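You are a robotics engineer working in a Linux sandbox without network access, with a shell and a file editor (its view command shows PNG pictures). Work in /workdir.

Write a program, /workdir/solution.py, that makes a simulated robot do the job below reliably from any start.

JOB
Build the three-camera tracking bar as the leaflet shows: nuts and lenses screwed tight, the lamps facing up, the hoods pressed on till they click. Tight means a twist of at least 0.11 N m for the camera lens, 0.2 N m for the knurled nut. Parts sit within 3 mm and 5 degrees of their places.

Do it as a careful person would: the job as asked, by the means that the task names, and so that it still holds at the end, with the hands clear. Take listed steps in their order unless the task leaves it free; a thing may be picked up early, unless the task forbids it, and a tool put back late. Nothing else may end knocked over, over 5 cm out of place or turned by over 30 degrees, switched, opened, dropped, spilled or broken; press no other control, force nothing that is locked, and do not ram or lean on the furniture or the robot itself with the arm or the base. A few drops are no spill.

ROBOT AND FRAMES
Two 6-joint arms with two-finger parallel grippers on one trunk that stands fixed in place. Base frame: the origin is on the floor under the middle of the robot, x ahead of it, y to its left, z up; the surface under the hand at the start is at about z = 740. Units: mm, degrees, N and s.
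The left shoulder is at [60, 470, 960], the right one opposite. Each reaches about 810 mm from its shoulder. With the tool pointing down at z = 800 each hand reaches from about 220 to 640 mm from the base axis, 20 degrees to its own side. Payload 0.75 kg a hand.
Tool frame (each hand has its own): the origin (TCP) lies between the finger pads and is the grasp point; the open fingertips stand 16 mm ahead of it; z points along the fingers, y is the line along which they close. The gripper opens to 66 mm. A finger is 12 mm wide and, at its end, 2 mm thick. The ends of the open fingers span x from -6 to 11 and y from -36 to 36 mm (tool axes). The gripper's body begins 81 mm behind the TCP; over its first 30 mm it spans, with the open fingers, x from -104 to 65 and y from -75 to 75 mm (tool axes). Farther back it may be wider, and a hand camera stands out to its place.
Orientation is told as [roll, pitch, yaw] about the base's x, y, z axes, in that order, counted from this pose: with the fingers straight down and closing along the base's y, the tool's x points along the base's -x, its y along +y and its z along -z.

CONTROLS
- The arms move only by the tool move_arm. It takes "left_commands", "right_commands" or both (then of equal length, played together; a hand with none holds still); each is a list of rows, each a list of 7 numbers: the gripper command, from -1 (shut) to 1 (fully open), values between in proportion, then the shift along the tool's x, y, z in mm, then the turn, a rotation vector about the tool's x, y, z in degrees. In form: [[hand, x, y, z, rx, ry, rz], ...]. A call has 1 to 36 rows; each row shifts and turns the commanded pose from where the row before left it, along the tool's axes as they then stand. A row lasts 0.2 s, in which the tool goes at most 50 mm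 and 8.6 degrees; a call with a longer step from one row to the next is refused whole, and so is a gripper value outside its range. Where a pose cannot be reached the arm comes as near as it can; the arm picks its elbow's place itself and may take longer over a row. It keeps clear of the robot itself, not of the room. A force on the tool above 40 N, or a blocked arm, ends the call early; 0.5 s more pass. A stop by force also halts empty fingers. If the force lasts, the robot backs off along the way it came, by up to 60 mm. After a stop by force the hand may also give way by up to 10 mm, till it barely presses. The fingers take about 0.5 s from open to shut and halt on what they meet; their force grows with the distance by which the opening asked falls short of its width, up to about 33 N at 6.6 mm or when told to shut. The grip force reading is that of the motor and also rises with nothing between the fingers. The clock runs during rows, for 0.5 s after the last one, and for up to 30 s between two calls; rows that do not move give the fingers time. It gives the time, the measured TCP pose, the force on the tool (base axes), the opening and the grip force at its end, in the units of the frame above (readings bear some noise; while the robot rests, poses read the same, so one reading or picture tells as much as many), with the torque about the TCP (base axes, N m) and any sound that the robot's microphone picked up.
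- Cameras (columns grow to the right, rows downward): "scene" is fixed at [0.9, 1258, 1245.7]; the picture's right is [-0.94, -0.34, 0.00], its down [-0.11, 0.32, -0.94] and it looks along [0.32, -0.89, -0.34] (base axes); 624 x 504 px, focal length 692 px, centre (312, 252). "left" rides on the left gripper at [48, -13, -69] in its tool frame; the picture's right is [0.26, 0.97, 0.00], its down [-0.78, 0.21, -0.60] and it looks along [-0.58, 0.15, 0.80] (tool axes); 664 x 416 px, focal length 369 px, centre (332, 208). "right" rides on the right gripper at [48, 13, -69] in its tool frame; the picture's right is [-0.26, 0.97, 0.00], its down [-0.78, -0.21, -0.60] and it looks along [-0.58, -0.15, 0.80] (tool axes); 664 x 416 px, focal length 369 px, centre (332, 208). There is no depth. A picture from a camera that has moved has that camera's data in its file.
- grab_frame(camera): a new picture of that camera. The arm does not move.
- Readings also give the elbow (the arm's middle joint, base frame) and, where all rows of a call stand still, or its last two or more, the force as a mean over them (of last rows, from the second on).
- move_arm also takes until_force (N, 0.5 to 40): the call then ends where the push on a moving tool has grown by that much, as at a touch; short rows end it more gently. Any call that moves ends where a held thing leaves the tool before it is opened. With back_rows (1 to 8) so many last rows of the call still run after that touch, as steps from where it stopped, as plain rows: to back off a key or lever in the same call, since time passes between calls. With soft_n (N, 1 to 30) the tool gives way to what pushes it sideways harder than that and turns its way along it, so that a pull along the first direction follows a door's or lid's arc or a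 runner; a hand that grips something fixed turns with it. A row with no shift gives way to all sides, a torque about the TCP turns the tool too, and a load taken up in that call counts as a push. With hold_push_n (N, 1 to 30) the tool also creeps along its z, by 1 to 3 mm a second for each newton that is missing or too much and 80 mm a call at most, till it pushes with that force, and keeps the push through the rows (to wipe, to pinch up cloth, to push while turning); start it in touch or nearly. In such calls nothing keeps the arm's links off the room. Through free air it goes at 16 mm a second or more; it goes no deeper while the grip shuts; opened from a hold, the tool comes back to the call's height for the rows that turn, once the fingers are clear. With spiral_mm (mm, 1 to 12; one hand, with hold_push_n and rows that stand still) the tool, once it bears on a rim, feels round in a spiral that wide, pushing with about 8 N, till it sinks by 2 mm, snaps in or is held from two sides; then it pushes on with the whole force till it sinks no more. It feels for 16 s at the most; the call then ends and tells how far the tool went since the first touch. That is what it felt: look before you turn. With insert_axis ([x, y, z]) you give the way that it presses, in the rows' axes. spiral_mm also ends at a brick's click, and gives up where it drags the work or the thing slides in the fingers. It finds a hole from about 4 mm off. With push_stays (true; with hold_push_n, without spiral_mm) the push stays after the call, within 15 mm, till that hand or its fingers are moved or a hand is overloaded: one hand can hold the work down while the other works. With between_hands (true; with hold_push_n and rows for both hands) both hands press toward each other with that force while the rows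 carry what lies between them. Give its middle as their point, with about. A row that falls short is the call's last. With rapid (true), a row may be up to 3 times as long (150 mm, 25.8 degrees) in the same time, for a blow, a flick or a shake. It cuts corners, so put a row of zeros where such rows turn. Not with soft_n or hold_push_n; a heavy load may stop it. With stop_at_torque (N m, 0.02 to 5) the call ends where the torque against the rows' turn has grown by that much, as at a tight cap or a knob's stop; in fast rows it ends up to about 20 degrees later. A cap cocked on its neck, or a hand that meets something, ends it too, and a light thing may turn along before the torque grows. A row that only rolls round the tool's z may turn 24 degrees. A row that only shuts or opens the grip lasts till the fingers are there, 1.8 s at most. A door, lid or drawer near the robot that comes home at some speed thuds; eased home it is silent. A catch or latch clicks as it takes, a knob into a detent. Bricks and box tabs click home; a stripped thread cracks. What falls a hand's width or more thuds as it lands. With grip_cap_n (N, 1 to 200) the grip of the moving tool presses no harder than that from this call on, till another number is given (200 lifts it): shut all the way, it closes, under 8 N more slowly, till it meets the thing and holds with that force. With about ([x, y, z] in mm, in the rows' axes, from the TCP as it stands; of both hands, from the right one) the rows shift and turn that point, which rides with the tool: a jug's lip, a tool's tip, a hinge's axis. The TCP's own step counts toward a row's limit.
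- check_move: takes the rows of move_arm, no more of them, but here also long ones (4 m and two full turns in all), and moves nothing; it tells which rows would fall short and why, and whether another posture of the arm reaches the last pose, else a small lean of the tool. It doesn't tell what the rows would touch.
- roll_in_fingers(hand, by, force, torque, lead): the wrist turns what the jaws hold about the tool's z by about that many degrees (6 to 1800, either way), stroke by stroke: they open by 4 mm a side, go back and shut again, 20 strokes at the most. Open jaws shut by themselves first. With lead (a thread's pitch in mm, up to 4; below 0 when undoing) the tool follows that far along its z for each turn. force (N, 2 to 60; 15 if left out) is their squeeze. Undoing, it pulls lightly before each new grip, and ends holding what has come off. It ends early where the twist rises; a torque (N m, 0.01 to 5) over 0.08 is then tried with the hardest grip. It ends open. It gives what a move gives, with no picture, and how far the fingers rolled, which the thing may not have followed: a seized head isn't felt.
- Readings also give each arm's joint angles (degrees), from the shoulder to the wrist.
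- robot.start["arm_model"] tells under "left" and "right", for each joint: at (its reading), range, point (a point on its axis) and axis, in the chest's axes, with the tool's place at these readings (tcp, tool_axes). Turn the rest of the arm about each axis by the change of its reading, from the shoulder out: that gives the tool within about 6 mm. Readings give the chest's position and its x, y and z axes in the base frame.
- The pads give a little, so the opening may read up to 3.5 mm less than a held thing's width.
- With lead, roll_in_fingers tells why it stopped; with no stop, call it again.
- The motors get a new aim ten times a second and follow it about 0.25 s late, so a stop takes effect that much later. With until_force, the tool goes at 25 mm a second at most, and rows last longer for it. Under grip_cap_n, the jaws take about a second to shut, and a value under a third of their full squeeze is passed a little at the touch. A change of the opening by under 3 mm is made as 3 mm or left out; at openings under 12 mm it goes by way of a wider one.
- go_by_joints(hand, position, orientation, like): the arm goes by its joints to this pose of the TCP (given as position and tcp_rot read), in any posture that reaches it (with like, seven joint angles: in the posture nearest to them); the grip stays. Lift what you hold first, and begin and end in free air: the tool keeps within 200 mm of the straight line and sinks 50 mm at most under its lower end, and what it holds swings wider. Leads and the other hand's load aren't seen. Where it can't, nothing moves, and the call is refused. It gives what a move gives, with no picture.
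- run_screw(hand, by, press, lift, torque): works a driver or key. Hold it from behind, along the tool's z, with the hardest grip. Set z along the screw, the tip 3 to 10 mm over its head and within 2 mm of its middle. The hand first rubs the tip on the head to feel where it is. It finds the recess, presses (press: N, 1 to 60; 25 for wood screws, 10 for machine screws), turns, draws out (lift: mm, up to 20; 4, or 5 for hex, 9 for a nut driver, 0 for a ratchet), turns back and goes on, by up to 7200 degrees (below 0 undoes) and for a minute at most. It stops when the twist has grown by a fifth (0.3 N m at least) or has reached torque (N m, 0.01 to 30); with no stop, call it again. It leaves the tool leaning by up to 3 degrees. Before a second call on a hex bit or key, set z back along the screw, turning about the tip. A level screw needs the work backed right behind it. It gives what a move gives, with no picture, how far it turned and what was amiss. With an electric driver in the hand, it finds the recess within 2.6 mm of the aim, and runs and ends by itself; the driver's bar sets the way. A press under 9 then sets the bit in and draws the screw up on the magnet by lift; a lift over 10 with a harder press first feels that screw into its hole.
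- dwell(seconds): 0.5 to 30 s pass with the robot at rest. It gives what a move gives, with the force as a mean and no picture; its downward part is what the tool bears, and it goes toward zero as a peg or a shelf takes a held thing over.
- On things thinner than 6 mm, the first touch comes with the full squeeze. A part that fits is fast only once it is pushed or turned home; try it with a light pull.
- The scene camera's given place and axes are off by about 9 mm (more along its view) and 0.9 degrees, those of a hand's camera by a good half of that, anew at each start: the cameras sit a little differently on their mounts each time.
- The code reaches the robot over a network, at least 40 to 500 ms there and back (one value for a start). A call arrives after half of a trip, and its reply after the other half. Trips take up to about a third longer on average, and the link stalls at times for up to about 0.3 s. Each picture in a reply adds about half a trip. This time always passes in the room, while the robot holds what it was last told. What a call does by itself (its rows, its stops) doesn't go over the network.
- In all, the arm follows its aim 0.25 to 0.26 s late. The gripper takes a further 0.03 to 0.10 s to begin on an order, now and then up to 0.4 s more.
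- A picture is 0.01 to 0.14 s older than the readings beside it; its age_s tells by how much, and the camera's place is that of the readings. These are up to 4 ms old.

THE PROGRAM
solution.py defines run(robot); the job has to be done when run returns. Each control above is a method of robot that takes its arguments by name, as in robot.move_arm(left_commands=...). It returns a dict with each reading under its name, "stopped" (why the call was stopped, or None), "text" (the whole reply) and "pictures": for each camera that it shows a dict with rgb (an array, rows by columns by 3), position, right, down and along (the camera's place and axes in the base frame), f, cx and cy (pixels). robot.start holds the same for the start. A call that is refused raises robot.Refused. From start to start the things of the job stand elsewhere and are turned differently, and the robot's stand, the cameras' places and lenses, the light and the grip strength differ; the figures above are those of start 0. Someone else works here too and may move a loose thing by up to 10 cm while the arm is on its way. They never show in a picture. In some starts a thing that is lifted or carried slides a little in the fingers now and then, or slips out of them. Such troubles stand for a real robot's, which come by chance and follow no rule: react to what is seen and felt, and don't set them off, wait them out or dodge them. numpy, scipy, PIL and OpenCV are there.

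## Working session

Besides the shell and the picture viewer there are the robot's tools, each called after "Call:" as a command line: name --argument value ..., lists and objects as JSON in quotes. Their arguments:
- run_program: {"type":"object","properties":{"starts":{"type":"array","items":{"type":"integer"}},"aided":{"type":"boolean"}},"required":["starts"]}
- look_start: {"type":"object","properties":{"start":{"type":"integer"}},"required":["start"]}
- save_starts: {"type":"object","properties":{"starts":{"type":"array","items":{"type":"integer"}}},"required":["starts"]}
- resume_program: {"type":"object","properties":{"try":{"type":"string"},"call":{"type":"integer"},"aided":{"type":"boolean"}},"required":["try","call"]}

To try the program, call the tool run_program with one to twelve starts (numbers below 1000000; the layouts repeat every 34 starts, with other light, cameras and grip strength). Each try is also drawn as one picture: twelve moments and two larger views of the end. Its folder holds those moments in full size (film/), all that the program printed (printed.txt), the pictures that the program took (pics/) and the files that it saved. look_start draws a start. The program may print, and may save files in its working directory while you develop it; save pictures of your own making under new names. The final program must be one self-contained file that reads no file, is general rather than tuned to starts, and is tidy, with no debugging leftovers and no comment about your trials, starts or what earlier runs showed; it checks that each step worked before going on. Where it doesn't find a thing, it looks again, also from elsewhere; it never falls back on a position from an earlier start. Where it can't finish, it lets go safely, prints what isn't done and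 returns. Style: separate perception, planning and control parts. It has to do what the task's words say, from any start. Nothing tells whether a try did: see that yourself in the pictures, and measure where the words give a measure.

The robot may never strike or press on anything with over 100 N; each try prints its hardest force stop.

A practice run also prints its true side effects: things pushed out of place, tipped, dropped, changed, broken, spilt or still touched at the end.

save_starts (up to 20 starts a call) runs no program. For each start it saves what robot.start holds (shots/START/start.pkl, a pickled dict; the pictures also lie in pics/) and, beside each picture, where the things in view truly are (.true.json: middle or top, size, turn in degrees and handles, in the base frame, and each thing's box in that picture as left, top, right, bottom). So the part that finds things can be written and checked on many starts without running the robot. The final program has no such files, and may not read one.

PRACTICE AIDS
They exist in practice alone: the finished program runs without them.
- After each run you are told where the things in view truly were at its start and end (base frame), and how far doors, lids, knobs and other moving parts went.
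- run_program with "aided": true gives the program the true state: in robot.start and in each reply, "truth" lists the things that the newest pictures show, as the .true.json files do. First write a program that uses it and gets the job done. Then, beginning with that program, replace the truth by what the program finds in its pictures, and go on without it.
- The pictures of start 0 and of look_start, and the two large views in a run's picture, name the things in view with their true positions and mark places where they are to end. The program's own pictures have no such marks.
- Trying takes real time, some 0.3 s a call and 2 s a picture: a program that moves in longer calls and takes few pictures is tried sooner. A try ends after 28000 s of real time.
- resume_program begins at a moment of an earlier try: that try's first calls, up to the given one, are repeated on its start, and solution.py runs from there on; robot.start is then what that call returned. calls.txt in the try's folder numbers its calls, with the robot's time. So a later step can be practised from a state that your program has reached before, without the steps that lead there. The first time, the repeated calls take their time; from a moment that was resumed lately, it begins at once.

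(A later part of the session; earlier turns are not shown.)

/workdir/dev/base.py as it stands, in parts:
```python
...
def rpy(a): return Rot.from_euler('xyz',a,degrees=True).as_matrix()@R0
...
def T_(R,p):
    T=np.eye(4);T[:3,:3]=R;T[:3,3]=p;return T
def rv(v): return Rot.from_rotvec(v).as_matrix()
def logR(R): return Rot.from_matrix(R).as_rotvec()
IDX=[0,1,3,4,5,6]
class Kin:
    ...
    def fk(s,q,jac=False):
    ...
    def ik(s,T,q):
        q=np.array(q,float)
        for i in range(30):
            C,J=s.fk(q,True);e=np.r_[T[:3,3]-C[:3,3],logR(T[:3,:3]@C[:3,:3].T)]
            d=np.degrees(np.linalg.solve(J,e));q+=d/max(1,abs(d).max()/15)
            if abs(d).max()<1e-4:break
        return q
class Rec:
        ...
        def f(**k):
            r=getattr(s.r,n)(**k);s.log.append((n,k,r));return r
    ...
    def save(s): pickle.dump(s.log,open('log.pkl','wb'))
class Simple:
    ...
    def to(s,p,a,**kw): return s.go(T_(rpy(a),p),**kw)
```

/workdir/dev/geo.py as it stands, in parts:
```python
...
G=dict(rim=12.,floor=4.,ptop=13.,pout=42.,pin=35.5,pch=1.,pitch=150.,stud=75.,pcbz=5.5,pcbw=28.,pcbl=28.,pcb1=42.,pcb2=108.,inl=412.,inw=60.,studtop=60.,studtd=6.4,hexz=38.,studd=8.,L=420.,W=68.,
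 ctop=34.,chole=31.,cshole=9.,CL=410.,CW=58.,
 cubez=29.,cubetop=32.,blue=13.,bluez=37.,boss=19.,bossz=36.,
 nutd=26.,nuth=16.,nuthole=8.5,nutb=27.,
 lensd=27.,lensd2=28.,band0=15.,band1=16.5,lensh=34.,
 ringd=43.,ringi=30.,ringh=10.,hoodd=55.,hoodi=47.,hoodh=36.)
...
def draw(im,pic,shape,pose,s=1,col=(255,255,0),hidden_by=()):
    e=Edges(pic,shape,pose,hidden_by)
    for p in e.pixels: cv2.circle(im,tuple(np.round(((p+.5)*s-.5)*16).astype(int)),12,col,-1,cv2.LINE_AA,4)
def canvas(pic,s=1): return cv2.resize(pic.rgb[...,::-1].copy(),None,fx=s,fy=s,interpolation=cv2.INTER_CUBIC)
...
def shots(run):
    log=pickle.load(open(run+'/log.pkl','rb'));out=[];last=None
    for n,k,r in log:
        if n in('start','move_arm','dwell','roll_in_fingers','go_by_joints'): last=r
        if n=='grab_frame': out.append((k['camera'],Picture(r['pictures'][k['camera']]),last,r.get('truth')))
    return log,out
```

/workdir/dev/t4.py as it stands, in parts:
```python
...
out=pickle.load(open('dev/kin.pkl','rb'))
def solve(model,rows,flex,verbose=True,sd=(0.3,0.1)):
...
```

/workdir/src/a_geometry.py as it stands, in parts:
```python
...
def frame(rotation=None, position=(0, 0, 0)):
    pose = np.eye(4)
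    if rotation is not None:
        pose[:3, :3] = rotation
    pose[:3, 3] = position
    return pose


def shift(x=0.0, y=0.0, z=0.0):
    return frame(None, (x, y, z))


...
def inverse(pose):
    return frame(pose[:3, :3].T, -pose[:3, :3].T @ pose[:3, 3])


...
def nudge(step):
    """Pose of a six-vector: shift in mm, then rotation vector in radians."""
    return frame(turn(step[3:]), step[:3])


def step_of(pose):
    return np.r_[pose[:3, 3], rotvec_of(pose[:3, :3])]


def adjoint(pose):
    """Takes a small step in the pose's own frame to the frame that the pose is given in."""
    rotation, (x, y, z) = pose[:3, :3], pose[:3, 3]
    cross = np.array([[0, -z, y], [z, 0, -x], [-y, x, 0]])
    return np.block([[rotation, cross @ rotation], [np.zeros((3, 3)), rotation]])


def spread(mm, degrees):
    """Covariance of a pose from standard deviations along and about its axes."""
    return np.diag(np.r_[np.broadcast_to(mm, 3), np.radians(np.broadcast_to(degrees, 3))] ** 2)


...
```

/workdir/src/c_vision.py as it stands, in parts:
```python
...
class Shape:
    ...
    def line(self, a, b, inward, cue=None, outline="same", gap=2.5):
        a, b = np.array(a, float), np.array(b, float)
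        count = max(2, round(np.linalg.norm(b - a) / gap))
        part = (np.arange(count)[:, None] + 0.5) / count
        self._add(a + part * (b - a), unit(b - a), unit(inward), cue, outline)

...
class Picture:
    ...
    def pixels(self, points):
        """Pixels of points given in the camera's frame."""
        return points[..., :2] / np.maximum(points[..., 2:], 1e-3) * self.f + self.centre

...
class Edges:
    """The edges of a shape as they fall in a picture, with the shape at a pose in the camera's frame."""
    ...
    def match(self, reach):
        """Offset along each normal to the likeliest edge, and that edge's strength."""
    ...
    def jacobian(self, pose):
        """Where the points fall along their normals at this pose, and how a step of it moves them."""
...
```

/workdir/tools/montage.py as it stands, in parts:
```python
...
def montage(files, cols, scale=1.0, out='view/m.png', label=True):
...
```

View /workdir/view/m.png

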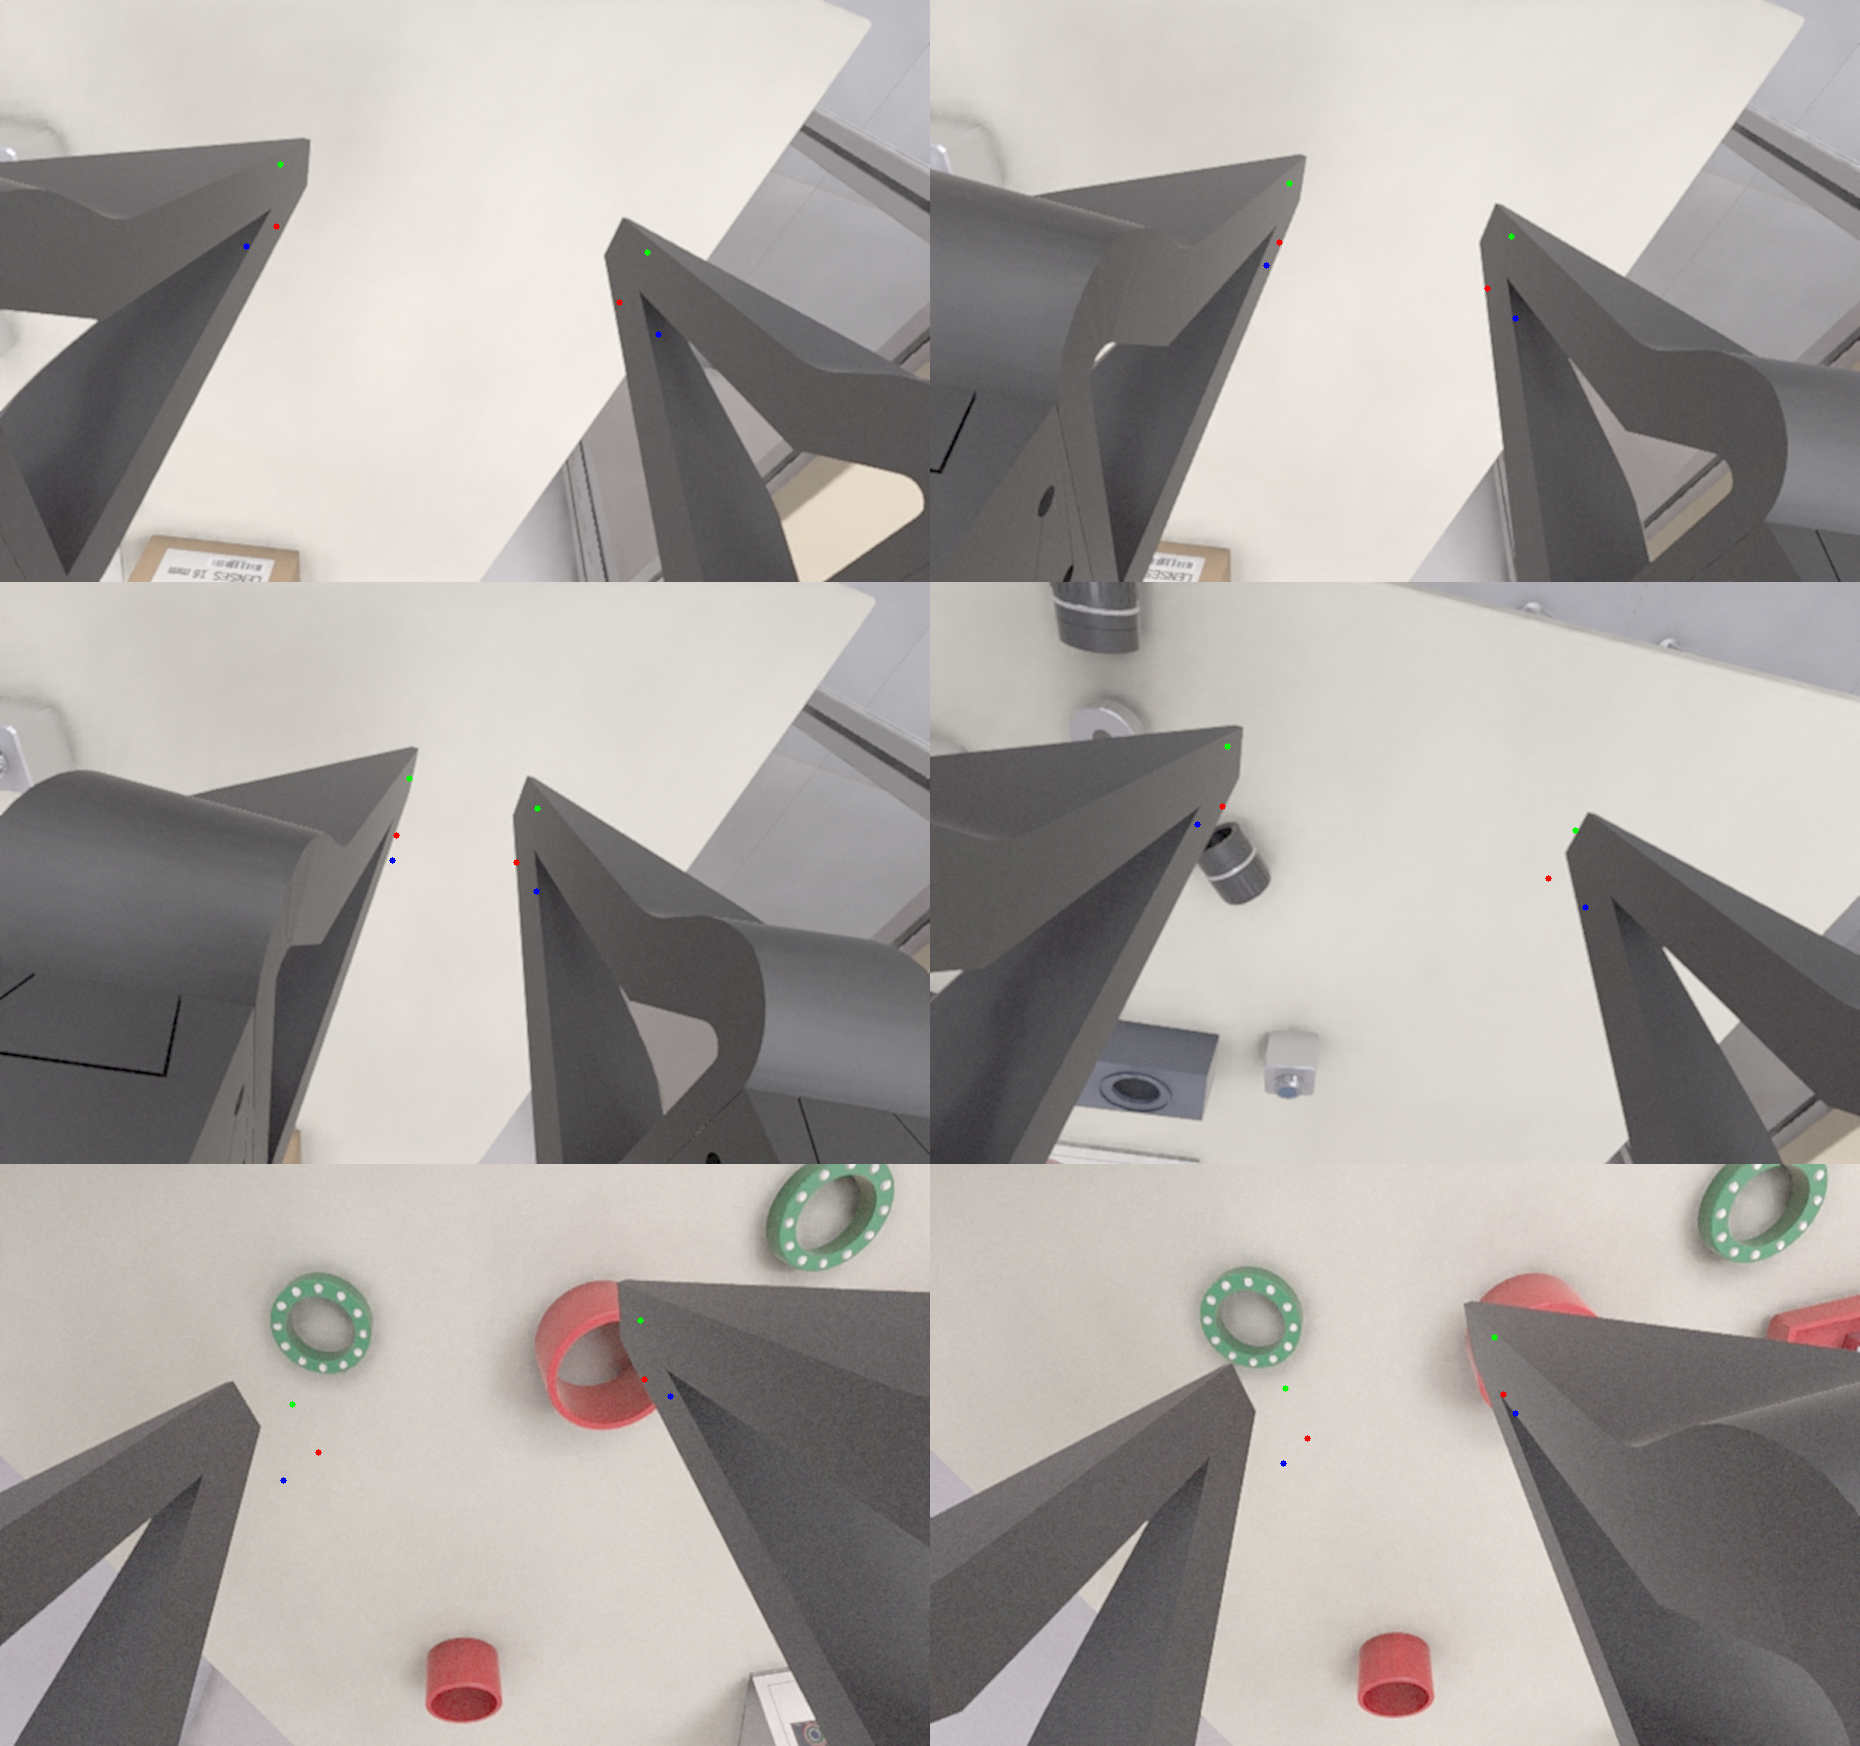

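```bash
cd /workdir; cat > dev/t6.py <<'E'
from geofit import *
import geofit
from base import rpy
F=dict(xa=0.,xb=10.5,zt=16.,y0=0.,s1=0.3,s2=0.25,s3=0.3,th=2.,sy=0.,s4=0.0)
class Fing(Shape):
    def __init__(s,g,w):
        super().__init__((LIGHT,-1));s.g=g
        for d in(-1,1):
            y=w/2+g['y0'];L=40
            a=np.array([g['xa'],d*y,g['zt']]);b=np.array([g['xb'],d*y,g['zt']]);c=b+[0,d*g['th'],0]
            cue=(LIGHT,-1)
            s.line(a+[.7,0,0],b-[.7,0,0],(0,d,-1),cue,gap=.7)
            s.line(a+[0,0,-.5],a+L*np.array([-g['s1'],d*g['sy'],-1]),(1,d,0),cue,gap=1.5)
            s.line(c+[0,0,-.5],c+30*np.array([g['s2'],d*g['s3'],-1]),(-1,-d*.2,-.3),cue,gap=1.5)
def tool(r,h): return frame(rpy(r[h+'_tcp_rot']),r[h+'_position'])
def refine2(g,keys,obs,reaches,sig):
    for reach in reaches:
        H=np.diag(1/np.array(sig)**2.);b=np.zeros(len(keys));sup=[]
        for o in obs:
            pics,pose,guess,doubt=o
            for it in range(2):
                A=np.linalg.inv(doubt);a=A@step_of(inverse(pose)@guess);B=0;HH=0;bb=0;ss=[]
                for pic,w in pics:
                    e=Edges(pic,Fing(g,w),pose);off,cl=e.match(reach);_,J=e.jacobian(pose);D=[]
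                    wt=cl.clip(0,1)*(cl>.2)/(1+(off/(reach/2))**2)**2;ss.append(np.mean(abs(off)<1))
                    A=A+J.T@(J*wt[:,None]);a=a+J.T@(wt*off)
                    if it:
                        for k in keys:
                            eps=0.001 if k[0]=='s' else .03
                            e2=Edges(pic,Fing({**g,k:g[k]+eps},w),pose);d,i=cKDTree(np.c_[e2.points,e2.normals]).query(np.c_[e.points,e.normals])
                            D.append(np.where(d<0.2,((e2.pixels[i]-e.pixels)*e.normals).sum(1)/eps,0))
                        D=np.array(D).T;B=B+J.T@(D*wt[:,None]);HH=HH+D.T@(D*wt[:,None]);bb=bb+D.T@(wt*off)
                if not it: pose=o[1]=pose@nudge(np.linalg.solve(A,a))
            H+=HH-B.T@np.linalg.solve(A,B);b+=bb-B.T@np.linalg.solve(A,a);sup.append(np.mean(ss))
        for k,v in zip(keys,np.linalg.solve(H,b)): g[k]+=v
    sd=np.sqrt(np.diag(np.linalg.inv(H)));print(np.round(sup,2));print(', '.join(f'{k}={g[k]:.3f}({s:.3f})' for k,s in zip(keys,sd)))
obs=[];tag=[]
kin={(1,'left'):[.07,-2.82,.01],(1,'right'):[7.41,.34,8.88],(2,'left'):[-1.7,-3.15,-7.55],(2,'right'):[-3.34,-2.23,4.46],(3,'left'):[-8.66,5.03,6.86],(3,'right'):[0,-4.04,2.61],(4,'left'):[.26,5.09,-15.5],(4,'right'):[-2.32,-1.92,5.35],(5,'left'):[-3.23,.85,-2.87],(5,'right'):[-.18,-.96,-2.03],(6,'left'):[-.81,2.4,-8.76],(6,'right'):[1.45,.64,7.12]}
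for s in range(1,7):
    log,S=shots(f'runs/006_start{s}')
    for h in('left','right'):
        SS=[x for x in S if x[0]==h][24:];pics=[(SS[k][1],SS[k][2][h+'_opening']) for k in(4,0,1,2)]
        gs=inverse(pics[0][0].pose)@tool(SS[4][2],h);g2=shift(*-np.array(kin[s,h]))@gs
        A=adjoint(inverse(gs));obs.append([pics,g2,g2,A@spread(1.5,.35)@A.T]);tag.append((s,h,gs))
refine2(F,'xa xb s1 s2 s3 th'.split(),obs,(40,30,20,12,8,5),[1,1,.1,.1,.1,.5])
refine2(F,'xa xb s1 s2 s3 th y0 sy zt'.split(),obs,(5,4,3,3,2,2),[1,1,.1,.1,.1,.5,.5,.02,1])
for (s,h,gs),o in zip(tag,obs):
    x=step_of(gs@inverse(o[1]));print(s,h,x[:3],np.degrees(x[3:]),kin[s,h])
ims=[]
for o in obs[:2]:
    for pic,w in o[0][::3]:
        im=(255*(canvas(pic,1.4)/255.)**.5).astype('uint8');draw(im,pic,Fing(F,w),o[1],1.4,(0,0,255));ims.append(im)
montage(ims,2,1,'view/m.png')
E
python3 dev/t6.py
```

```text
[0.71 0.56 0.72 0.72 0.65 0.62 0.76 0.7  0.72 0.74 0.73 0.67]
xa=-1.121(0.384), xb=8.947(0.385), s1=0.157(0.002), s2=0.227(0.003), s3=0.336(0.006), th=1.411(0.116)
[0.97 0.94 0.99 0.96 0.98 0.94 1.   0.97 0.98 0.99 0.98 0.95]
xa=-0.794(0.386), xb=9.096(0.386), s1=0.362(0.003), s2=0.195(0.003), s3=0.428(0.006), th=2.169(0.116), y0=0.014(0.018), sy=0.100(0.001), zt=17.188(0.407)
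1 left [ 0.25 -3.28  0.18] [-0.21 -0.11 -0.21] [0.07, -2.82, 0.01]
1 right [ 6.13 -0.36  9.01] [-0.33  0.13  0.14] [7.41, 0.34, 8.88]
2 left [-1.   -3.52 -8.13] [0.17 0.1  0.28] [-1.7, -3.15, -7.55]
2 right [-2.47 -0.08  2.48] [-0.04 -0.08 -0.1 ] [-3.34, -2.23, 4.46]
3 left [-8.64  4.58  7.23] [-0.22  0.49 -0.61] [-8.66, 5.03, 6.86]
3 right [ 0.77 -4.57  4.17] [ 0.15 -0.01 -0.  ] [0, -4.04, 2.61]
4 left [  1.26   6.28 -16.22] [ 0.41 -0.29 -0.01] [0.26, 5.09, -15.5]
4 right [-0.88 -2.18  5.82] [ 0.34 -0.39  0.22] [-2.32, -1.92, 5.35]
5 left [-1.89  0.76 -1.22] [0.27 0.11 0.05] [-3.23, 0.85, -2.87]
5 right [-0.66 -1.34 -3.13] [ 0.04 -0.06  0.39] [-0.18, -0.96, -2.03]
6 left [-0.19  2.74 -8.85] [-0.58 -0.09 -0.08] [-0.81, 2.4, -8.76]
6 right [1.03 0.98 7.73] [ 0.06 -0.05  0.32] [1.45, 0.64, 7.12]
```

View /workdir/view/m.png

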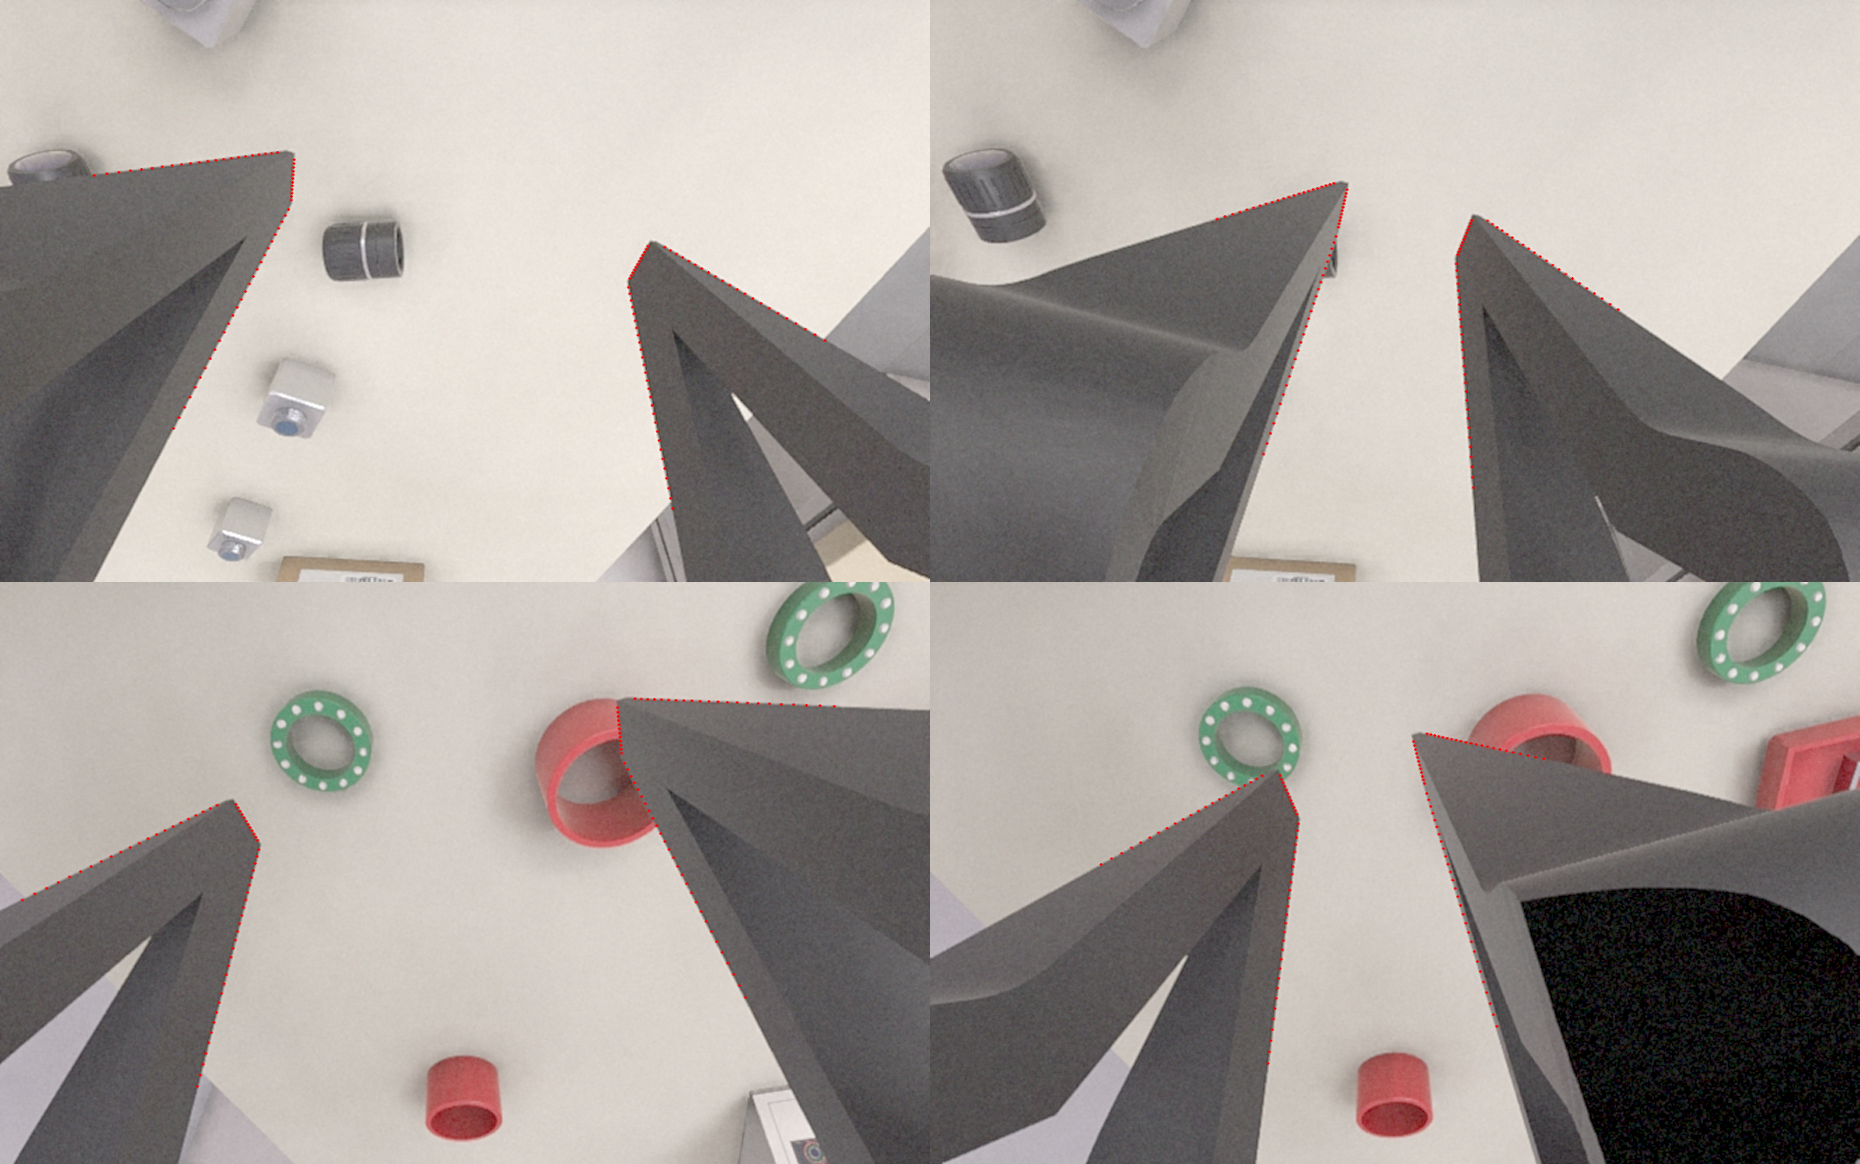

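```bash
cd /workdir
cat > solution.py <<'E'
import sys; sys.path.insert(0,'/workdir/dev')
from base import *
def seq(a,Ts,**kw):
    rows=[];C=a.cmd
    for T in Ts:
        D=np.linalg.inv(C)@T;rows.append([float(v) for v in [a.g,*D[:3,3],*np.degrees(logR(D[:3,:3]))]]);C=T
    a.last=a.robot.move_arm(**{a.h+'_commands':rows},**kw);a.cmd=C
def run(robot):
    robot=Rec(robot);rng=np.random.default_rng(1);out=[]
    try:
        L=Simple(robot,'left');K=Kin(robot.start['arm_model']['left'])
        Simple(robot,'right').to([300,-400,1000],[0,0,0])
        base=np.array([.6,1.0,.9,.7,.7,.7])
        pats={'none':[],'c1':[1,-1]*3,'c1.5':[1.5,-1.5]*3,'c2':[2,-2]*3,'d2':[2,-2,1.7,-1.7,1.4,-1.4,1.2,-1.2,1,-1,.8,-.8],
          'd3':[3,-3,2.6,-2.6,2.2,-2.2,1.9,-1.9,1.6,-1.6,1.4,-1.4,1.2,-1.2,1,-1,.8,-.8],'slow':[1.5,1.5,-1.4,-1.4,1.3,1.3,-1.2,-1.2,1.1,1.1,-1,-1,.9,.9,-.8,-.8,.7,.7,-.6,-.6]}
        for P in ([420,30,880],[400,250,880]):
            for rep in range(5):
                for name,pat in pats.items():
                    L.to(P+rng.uniform(-25,25,3),rng.uniform(-4,4,3))
                    L.to(P+rng.uniform(-5,5,3),[0,0,0]);T=L.cmd;q0=K.ik(T,L.q())
                    if pat: seq(L,[K.fk(q0+base*k*[1,1,-1,1,1,1]) for k in pat]+[T])
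                    M=L.pose();out.append((name,P[1],K.ik(M,q0)-q0,M[:3,3]-T[:3,3]))
        pickle.dump(out,open('out.pkl','wb'))
    finally: robot.save()
E
cat > dev/t7.py <<'E'
import pickle,sys,numpy as np
np.set_printoptions(precision=2,suppress=True,linewidth=200)
for d in sys.argv[1:]:
    o=pickle.load(open(d+'/out.pkl','rb'));print(d)
    for k in dict.fromkeys((x[0],x[1]) for x in o):
        q=np.array([x[2] for x in o if x[:2]==k]);p=np.array([x[3] for x in o if x[:2]==k])
        print(f'{k[0]:6s}',k[1],'q',q.mean(0),q.std(0),'p',p.mean(0),p.std(0))
E
```

```text
(no output)
```

Call:
run_program --starts '[1,4]' --aided true

```text
start 1: the program crashed; ended at 24 s after 18 calls; force stops 0; side effects: none; picture: runs/007_start1/film.png
truly, at the start (base frame, mm): tracker chassis middle [430.0, -24.0, 770.0], turned -91.0 degrees; tracker cover middle [533.0, 4.0, 758.0], turned 93.0 degrees; tracker camera middle [294.0, 303.0, 758.0], turned 65.0 degrees; lamp ring middle [340.0, -247.0, 745.0], turned -158.0 degrees; tracker camera middle [685.0, 316.0, 758.0], turned 69.0 degrees; lamp ring middle [290.0, -92.0, 745.0], turned 21.0 degrees; tracker camera middle [514.0, 350.0, 758.0], turned 76.0 degrees; lamp ring middle [329.0, -458.0, 745.0], turned 159.0 degrees; camera lens middle [348.0, 163.0, 754.0], turned -177.0 degrees; lens hood middle [621.0, -133.0, 758.0], turned 94.0 degrees; camera lens middle [397.0, 375.0, 754.0], turned -71.0 degrees; lens hood middle [603.0, -469.0, 758.0], turned -46.0 degrees; camera lens middle [402.0, 238.0, 754.0], turned -166.0 degrees; lens hood middle [370.0, -343.0, 758.0], turned -180.0 degrees; knurled nut middle [327.0, 28.0, 748.0], turned 32.0 degrees; knurled nut middle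 [604.0, 140.0, 748.0], turned -89.0 degrees
truly, at the end (base frame, mm): tracker chassis middle [430.0, -24.0, 770.0], turned -91.0 degrees; tracker cover middle [533.0, 4.0, 758.0], turned 93.0 degrees; tracker camera middle [294.0, 303.0, 758.0], turned 65.0 degrees; lamp ring middle [340.0, -247.0, 745.0], turned -158.0 degrees; tracker camera middle [685.0, 316.0, 758.0], turned 69.0 degrees; lamp ring middle [290.0, -92.0, 745.0], turned 21.0 degrees; tracker camera middle [514.0, 350.0, 758.0], turned 76.0 degrees; lamp ring middle [329.0, -458.0, 745.0], turned 159.0 degrees; camera lens middle [348.0, 163.0, 754.0], turned -177.0 degrees; lens hood middle [621.0, -133.0, 758.0], turned 94.0 degrees; camera lens middle [397.0, 375.0, 754.0], turned -71.0 degrees; lens hood middle [603.0, -469.0, 758.0], turned -46.0 degrees; camera lens middle [402.0, 238.0, 754.0], turned -166.0 degrees; lens hood middle [370.0, -343.0, 758.0], turned -180.0 degrees; knurled nut middle [327.0, 28.0, 748.0], turned 32.0 degrees; knurled nut middle [604.0, 140.0, 748.0], turned -89.0 degrees
Traceback (most recent call last):
  File "solution.py", line 21, in run
    if pat: seq(L,[K.fk(q0+base*k*[1,1,-1,1,1,1]) for k in pat]+[T])
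            ~~~^^^^^^^^^^^^^^^^^^^^^^^^^^^^^^^^^^^^^^^^^^^^^^^^^^^^^
  File "solution.py", line 7, in seq
    a.last=a.robot.move_arm(**{a.h+'_commands':rows},**kw);a.cmd=C
           ~~~~~~~~~~~~~~~~^^^^^^^^^^^^^^^^^^^^^^^^^^^^^^^
  File "/workdir/dev/base.py", line 35, in f
    r=getattr(s.r,n)(**k);s.log.append((n,k,r));return r
Refused: row 2 steps farther than a row can; nothing moved

start 4: the program crashed; ended at 24 s after 18 calls; force stops 0; side effects: none; picture: runs/007_start4/film.png
truly, at the start (base frame, mm): tracker chassis middle [440.0, -58.0, 770.0], turned 94.0 degrees; tracker cover middle [570.0, -98.0, 758.0], turned -93.0 degrees; tracker camera middle [280.0, 52.0, 758.0], turned 62.0 degrees; lamp ring middle [283.0, -352.0, 745.0], turned -24.0 degrees; tracker camera middle [405.0, 202.0, 758.0], turned -83.0 degrees; lamp ring middle [657.0, -378.0, 745.0], turned -172.0 degrees; tracker camera middle [532.0, 155.0, 758.0], turned -87.0 degrees; lamp ring middle [502.0, -472.0, 745.0], turned 43.0 degrees; camera lens middle [295.0, 153.0, 754.0], turned -9.0 degrees; lens hood middle [539.0, -371.0, 758.0], turned -161.0 degrees; camera lens middle [286.0, -84.0, 754.0], turned 89.0 degrees; lens hood middle [420.0, -607.0, 758.0], turned -3.0 degrees; camera lens middle [459.0, 237.0, 754.0], turned -85.0 degrees; lens hood middle [301.0, -528.0, 758.0], turned -75.0 degrees; knurled nut middle [454.0, -379.0, 748.0], turned 152.0 degrees; knurled nut middle [421.0, -313.0, 748.0], turned 138.0 degrees
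truly, at the end (base frame, mm): tracker chassis middle [440.0, -58.0, 770.0], turned 94.0 degrees; tracker cover middle [570.0, -98.0, 758.0], turned -93.0 degrees; tracker camera middle [280.0, 52.0, 758.0], turned 62.0 degrees; lamp ring middle [283.0, -352.0, 745.0], turned -24.0 degrees; tracker camera middle [405.0, 202.0, 758.0], turned -83.0 degrees; lamp ring middle [657.0, -378.0, 745.0], turned -172.0 degrees; tracker camera middle [532.0, 155.0, 758.0], turned -87.0 degrees; lamp ring middle [502.0, -472.0, 745.0], turned 43.0 degrees; camera lens middle [295.0, 153.0, 754.0], turned -9.0 degrees; lens hood middle [539.0, -371.0, 758.0], turned -161.0 degrees; camera lens middle [286.0, -84.0, 754.0], turned 89.0 degrees; lens hood middle [420.0, -607.0, 758.0], turned -3.0 degrees; camera lens middle [459.0, 237.0, 754.0], turned -85.0 degrees; lens hood middle [301.0, -528.0, 758.0], turned -75.0 degrees; knurled nut middle [454.0, -379.0, 748.0], turned 152.0 degrees; knurled nut middle [421.0, -313.0, 748.0], turned 138.0 degrees
Traceback (most recent call last):
  File "solution.py", line 21, in run
    if pat: seq(L,[K.fk(q0+base*k*[1,1,-1,1,1,1]) for k in pat]+[T])
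            ~~~^^^^^^^^^^^^^^^^^^^^^^^^^^^^^^^^^^^^^^^^^^^^^^^^^^^^^
  File "solution.py", line 7, in seq
    a.last=a.robot.move_arm(**{a.h+'_commands':rows},**kw);a.cmd=C
           ~~~~~~~~~~~~~~~~^^^^^^^^^^^^^^^^^^^^^^^^^^^^^^^
  File "/workdir/dev/base.py", line 35, in f
    r=getattr(s.r,n)(**k);s.log.append((n,k,r));return r
Refused: row 2 steps farther than a row can; nothing moved
```

```bash
cd /workdir; python3 dev/t7.py $(ls -d runs/* | tail -2)
```

```text
Traceback (most recent call last):
  File "/workdir/dev/t7.py", line 4, in <module>
    o=pickle.load(open(d+'/out.pkl','rb'));print(d)
                  ~~~~^^^^^^^^^^^^^^^^^^^
FileNotFoundError: [Errno 2] No such file or directory: 'runs/007_start1/out.pkl'
```

```bash
cd /workdir; python3 - <<'E'
s=open('solution.py').read()
a=s.index("pats={");b=s.index("        for P in")
s=s[:a]+"""pats={'none':[],'c.7':[.7,-.7]*4,'c1':[1,-1]*4,'c1.3':[1.3,-1.3]*4,'d1.6':list(np.linspace(1.6,.5,12)*([1,-1]*6)),'d1.3':list(np.linspace(1.3,.4,20)*([1,-1]*10)),
          'slow':list(np.linspace(1.1,.4,20)*([1,1,-1,-1]*5))}
"""+s[b:]
s=s.replace("base*k*[1,1,-1,1,1,1]","base*k*[1,1,-1,1,1,-1]").replace("+[T])","+[T],rapid=True)")
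open('solution.py','w').write(s)
E
```

```text
(no output)
```

Call:
run_program --starts '[1]' --aided true

```text
start 1: the program ran to its end; ended at 328 s after 201 calls; force stops 0; side effects: none; picture: runs/008_start1/film.png
truly, at the start (base frame, mm): tracker chassis middle [430.0, -24.0, 770.0], turned -91.0 degrees; tracker cover middle [533.0, 4.0, 758.0], turned 93.0 degrees; tracker camera middle [294.0, 303.0, 758.0], turned 65.0 degrees; lamp ring middle [340.0, -247.0, 745.0], turned -158.0 degrees; tracker camera middle [685.0, 316.0, 758.0], turned 69.0 degrees; lamp ring middle [290.0, -92.0, 745.0], turned 21.0 degrees; tracker camera middle [514.0, 350.0, 758.0], turned 76.0 degrees; lamp ring middle [329.0, -458.0, 745.0], turned 159.0 degrees; camera lens middle [348.0, 163.0, 754.0], turned -177.0 degrees; lens hood middle [621.0, -133.0, 758.0], turned 94.0 degrees; camera lens middle [397.0, 375.0, 754.0], turned -71.0 degrees; lens hood middle [603.0, -469.0, 758.0], turned -46.0 degrees; camera lens middle [402.0, 238.0, 754.0], turned -166.0 degrees; lens hood middle [370.0, -343.0, 758.0], turned -180.0 degrees; knurled nut middle [327.0, 28.0, 748.0], turned 32.0 degrees; knurled nut middle [604.0, 140.0, 748.0], turned -89.0 degrees
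truly, at the end (base frame, mm): tracker chassis middle [430.0, -24.0, 770.0], turned -91.0 degrees; tracker cover middle [533.0, 4.0, 758.0], turned 93.0 degrees; tracker camera middle [294.0, 303.0, 758.0], turned 65.0 degrees; lamp ring middle [340.0, -247.0, 745.0], turned -158.0 degrees; tracker camera middle [685.0, 316.0, 758.0], turned 69.0 degrees; lamp ring middle [290.0, -92.0, 745.0], turned 21.0 degrees; tracker camera middle [514.0, 350.0, 758.0], turned 76.0 degrees; lamp ring middle [329.0, -458.0, 745.0], turned 159.0 degrees; camera lens middle [348.0, 163.0, 754.0], turned -177.0 degrees; camera lens middle [397.0, 375.0, 754.0], turned -71.0 degrees; lens hood middle [603.0, -469.0, 758.0], turned -46.0 degrees; camera lens middle [402.0, 238.0, 754.0], turned -166.0 degrees; lens hood middle [370.0, -343.0, 758.0], turned -180.0 degrees; knurled nut middle [327.0, 28.0, 748.0], turned 32.0 degrees; knurled nut middle [604.0, 140.0, 748.0], turned -89.0 degrees; lens carton middle [790.0, 420.0, 770.0], turned -82.0 degrees
```

```bash
cd /workdir; python3 dev/t7.py $(ls -d runs/* | tail -1)
```

```text
runs/008_start1
none   30 q [-0.02 -0.47  0.84 -0.28 -0.3  -0.14] [0.19 0.3  0.52 0.18 0.32 0.27] p [-0.09  1.98  0.23] [1.53 1.4  0.62]
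c.7    30 q [ 0.09  0.89 -0.1  -0.45  0.01  0.13] [0.13 0.34 0.31 0.07 0.3  0.11] p [-0.11  1.16 -8.29] [1.33 1.04 3.49]
c1     30 q [ 0.03  0.58 -0.4  -0.44  0.42  0.22] [0.09 0.07 0.44 0.09 0.49 0.14] p [ 0.46  1.37 -3.64] [0.64 0.62 2.62]
c1.3   30 q [ 0.03  0.58  0.53 -0.51 -0.27  0.28] [0.06 0.18 0.44 0.16 0.25 0.04] p [-0.13  2.51 -8.52] [0.97 0.79 1.13]
d1.6   30 q [ 0.08  0.79 -0.23 -0.37  0.29  0.09] [0.05 0.25 0.58 0.05 0.35 0.05] p [-0.42  1.32 -6.66] [0.87 0.99 2.54]
d1.3   30 q [ 0.07  0.7   0.01 -0.44  0.04  0.14] [0.02 0.15 0.48 0.06 0.37 0.07] p [-0.13  1.49 -6.99] [0.51 0.67 2.61]
slow   30 q [ 0.09  0.63 -0.   -0.47  0.1   0.19] [0.04 0.22 0.53 0.03 0.3  0.1 ] p [-0.24  1.43 -6.23] [1.   0.84 1.85]
none   250 q [ 0.15  0.26  0.6  -0.05 -0.63  0.2 ] [0.19 0.44 0.6  0.29 0.41 0.4 ] p [-2.05  0.25 -4.5 ] [1.72 0.77 1.87]
c.7    250 q [ 0.06 -0.16  0.68 -0.17 -0.58  0.21] [0.08 0.18 0.12 0.13 0.19 0.1 ] p [-1.61  1.13 -2.  ] [0.76 0.49 1.43]
c1     250 q [ 0.1  -0.19  0.83 -0.17 -0.5   0.19] [0.09 0.1  0.06 0.16 0.15 0.18] p [-2.71  1.49 -2.42] [0.46 0.69 0.57]
c1.3   250 q [-0.03 -0.29  0.87 -0.19 -0.5   0.18] [0.11 0.04 0.13 0.16 0.17 0.2 ] p [-2.22  2.37 -1.91] [0.32 0.56 0.6 ]
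d1.6   250 q [ 0.07 -0.15  0.71 -0.11 -0.52  0.21] [0.09 0.12 0.13 0.08 0.27 0.13] p [-2.04  1.1  -2.15] [0.66 0.52 0.87]
d1.3   250 q [ 0.07 -0.11  0.69 -0.18 -0.45  0.17] [0.08 0.08 0.18 0.06 0.31 0.1 ] p [-2.07  1.38 -2.3 ] [0.4  0.51 0.5 ]
slow   250 q [ 0.08 -0.15  0.66 -0.17 -0.48  0.21] [0.09 0.03 0.11 0.11 0.17 0.08] p [-1.82  1.12 -1.95] [0.68 0.34 0.66]
```

```bash
cd /workdir; cat > dev/t8.py <<'E'
import sys; sys.path.insert(0,'/workdir/dev')
from base import *
np.set_printoptions(precision=2,suppress=True,linewidth=200)
log=pickle.load(open(sys.argv[1]+'/log.pkl','rb'))
K=Kin(log[0][2]['arm_model']['left'])
r=log[0][2];C=T_(rpy(r['left_tcp_rot']),r['left_position']);i=0
for n,k,r in log[1:]:
    if n=='move_arm' and 'left_commands' in k:
        for row in k['left_commands']: C=C@T_(rv(np.radians(row[4:])),row[1:4])
        q=np.array(r['left_joint angles'])[IDX];T=T_(rpy(r['left_tcp_rot']),r['left_position']);qm=K.ik(T,q);qc=K.ik(C,q)
        _,J=K.fk(qm,True);tau=J[:3,:3].T@r['left_ft_force']/1000
        if 20<=i<40 or 120<=i<140:print(i,len(k['left_commands']),r['t'],'err',qm-qc,'tau',tau,r['left_moment'])
        i+=1
E
python3 dev/t8.py runs/008_start1
```

```text
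20 1 37.6 err [-0.07  1.67 -0.95 -0.51  0.63  0.36] tau [-0.14 -0.37 -3.29] [0.0, -0.04, 0.07]
21 1 38.5 err [ 0.11 -0.94  1.68 -0.15 -0.86  0.02] tau [0.14 1.85 3.82] [-0.05, 0.07, -0.02]
22 1 39.4 err [ 0.23  0.02 -0.13 -0.67  0.48  0.1 ] tau [0.14 1.49 3.54] [-0.03, -0.15, -0.09]
23 1 40.2 err [-0.17  1.56 -0.59 -0.11  0.11  0.44] tau [ 0.4  -1.11 -3.82] [0.03, 0.09, 0.08]
24 9 42.6 err [-0.06  1.4  -0.43 -0.56 -0.13  0.29] tau [ 0.02 -1.36 -3.92] [0.14, 0.03, 0.01]
25 1 43.4 err [-0.18  1.82 -1.32  0.11  0.71 -0.41] tau [-0.11 -0.6  -3.68] [-0.05, 0.04, -0.07]
26 1 44.3 err [ 0.09 -0.19  0.06 -0.49  0.26  0.24] tau [0.39 1.41 3.46] [-0.02, -0.11, 0.08]
27 9 46.8 err [-0.12  0.62  0.47 -0.44 -0.54  0.12] tau [ 0.2  -1.11 -3.34] [0.09, 0.07, 0.09]
28 1 47.6 err [ 0.35 -0.22  0.24 -0.66  0.57  0.47] tau [0.71 1.23 3.25] [0.1, 0.01, 0.05]
29 1 48.6 err [-0.01  1.37 -0.04 -0.12 -0.4  -0.3 ] tau [ 0.05 -0.6  -3.65] [-0.1, -0.03, -0.03]
30 9 51.0 err [ 0.04  0.44  0.46 -0.71 -0.18  0.32] tau [ 0.63 -0.03 -0.46] [0.0, -0.05, -0.01]
31 1 51.8 err [ 0.32 -0.95  1.8  -0.16 -0.77 -0.35] tau [-0.43  1.5   3.32] [-0.06, 0.06, -0.09]
32 1 52.6 err [-0.04  1.02  0.28 -0.58 -0.1   0.42] tau [-0.1  -1.51 -3.97] [0.01, -0.09, 0.06]
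33 13 55.8 err [ 0.11  0.45 -0.21 -0.32  0.15  0.04] tau [-0.1  -0.85 -1.16] [0.09, -0.01, 0.03]
34 2 56.8 err [ 0.19 -0.16  0.31 -0.42  0.29 -0.18] tau [0.12 1.45 3.45] [0.1, 0.0, -0.08]
35 1 57.5 err [-0.26  2.1  -1.34 -0.04  0.24  0.33] tau [-0.02 -1.12 -3.46] [-0.08, -0.01, 0.1]
36 21 62.5 err [ 0.09  0.8   0.78 -0.4  -0.62  0.12] tau [-0.23 -0.67 -2.82] [-0.04, 0.03, -0.03]
37 1 63.3 err [ 0.42  1.2   0.08 -0.62 -0.21 -0.19] tau [ 0.22 -1.14 -3.82] [0.05, -0.03, -0.1]
38 1 64.2 err [-0.26  0.85 -0.23 -0.16  0.54  0.44] tau [ 0.06  0.46 -0.1 ] [0.05, 0.1, 0.06]
39 21 69.0 err [ 0.02  0.75 -0.8  -0.41  0.23  0.25] tau [ 0.02 -0.28 -0.98] [-0.01, -0.12, 0.01]
120 1 199.3 err [ 0.44 -0.79  0.89  0.37 -0.59 -0.24] tau [-0.24  0.44  2.35] [-0.12, -0.02, -0.07]
121 1 200.1 err [ 0.12  0.73 -0.25 -0.03  0.03  0.64] tau [ 0.15  0.   -2.4 ] [0.11, -0.01, 0.06]
122 1 200.9 err [-0.08 -0.54  0.64 -0.03  0.01  0.26] tau [-0.39  0.43  2.67] [0.11, 0.02, 0.07]
123 1 201.8 err [ 0.28  0.88 -0.31  0.18  0.04 -0.21] tau [ 0.11  0.38 -2.26] [-0.04, 0.04, 0.01]
124 9 204.2 err [ 0.04 -0.02  0.89 -0.07 -0.6   0.18] tau [0.   1.05 1.05] [-0.1, -0.05, -0.08]
125 1 205.0 err [ 0.29 -1.17  1.41 -0.18 -0.7   0.25] tau [0.1  0.34 2.43] [0.02, -0.09, 0.04]
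126 1 205.8 err [-0.17  0.65 -0.2   0.18  0.16 -0.16] tau [ 0.21 -0.22 -2.58] [0.0, 0.08, -0.06]
127 9 208.2 err [ 0.05 -0.06  0.77 -0.16 -0.39  0.13] tau [-0.16  1.    0.89] [-0.01, -0.06, -0.04]
128 1 209.0 err [-0.11  0.64  0.03 -0.04 -0.26 -0.37] tau [-0.17  0.17 -2.34] [0.1, 0.04, -0.09]
129 1 210.0 err [ 0.15 -0.85  1.14  0.07 -0.57  0.01] tau [0.48 0.98 2.74] [0.0, -0.09, 0.03]
130 9 212.4 err [ 0.08 -0.3   0.71 -0.42 -0.41  0.5 ] tau [ 0.05  0.02 -0.76] [0.1, 0.02, -0.08]
131 2 213.4 err [ 0.06  0.36  0.98 -0.26 -0.5   0.64] tau [0.18 1.73 0.94] [-0.04, -0.02, 0.08]
132 2 214.4 err [ 0.51 -0.69  0.01 -0.18  0.06  0.19] tau [ 0.08 -1.45 -1.01] [-0.03, 0.06, 0.01]
133 13 217.6 err [-0.01 -0.19  0.66 -0.26 -0.45  0.02] tau [-0.04  0.35  0.17] [-0.01, 0.09, -0.03]
134 1 218.4 err [ 0.13 -0.6   0.77 -0.26 -0.3   0.18] tau [0.2  0.18 1.9 ] [0.13, 0.05, 0.03]
135 1 219.2 err [-0.58  0.77 -0.19  0.29 -0.39 -0.43] tau [-0.38  0.37 -2.29] [-0.09, -0.08, -0.05]
136 21 224.1 err [ 0.01 -0.02  0.48 -0.23 -0.21  0.22] tau [-0.14  0.3  -0.45] [0.07, 0.0, -0.04]
137 1 224.9 err [ 0.1   0.22  1.19 -0.12 -0.62  0.34] tau [-0.12  1.52  0.53] [0.02, -0.05, 0.06]
138 1 225.7 err [-0.26 -0.18  0.25  0.42 -0.06 -0.78] tau [-0.06 -0.29 -1.52] [-0.04, 0.03, -0.02]
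139 21 230.5 err [-0.03 -0.11  0.77 -0.06 -0.74  0.1 ] tau [-0.06  0.24 -0.68] [-0.01, -0.11, 0.02]
```

```bash
cd /workdir; cat > solution.py <<'E'
import sys; sys.path.insert(0,'/workdir/dev')
from base import *
np.set_printoptions(precision=2,suppress=True,linewidth=200)
def run(robot):
    robot=Rec(robot);f=open('out.txt','w')
    L=Simple(robot,'left');K=Kin(robot.start['arm_model']['left'])
    def show(tag):
        r=L.last;q=L.q();qm=K.ik(L.pose(),q);qc=K.ik(L.cmd,q);_,J=K.fk(qm,True)
        print(tag,r['t'],'err',qm-qc,'dp',L.pose()[:3,3]-L.cmd[:3,3],'tau',(J[:3,:3].T@r['left_ft_force']/1000)[1:],file=f)
    P=np.array([400,200,900.])
    for d in([0,0,0],[0,0,-20],[0,0,0],[0,0,20],[0,0,0],[15,-12,0],[0,0,0],[-15,12,0],[0,0,0]):
        L.to(P+d,[0,0,0]);show(d)
        for s in(.5,.5,3):
            L.last=robot.dwell(seconds=s);show('   ')
    for d in([0,0,-20],[0,0,0],[0,0,20],[0,0,0],[15,-12,0],[0,0,0],[-15,12,0],[0,0,0]):
        L.to(P+d,[0,0,0],step=2,hold=2);show(('slow',d))
    f.close()
E
```

```text
(no output)
```

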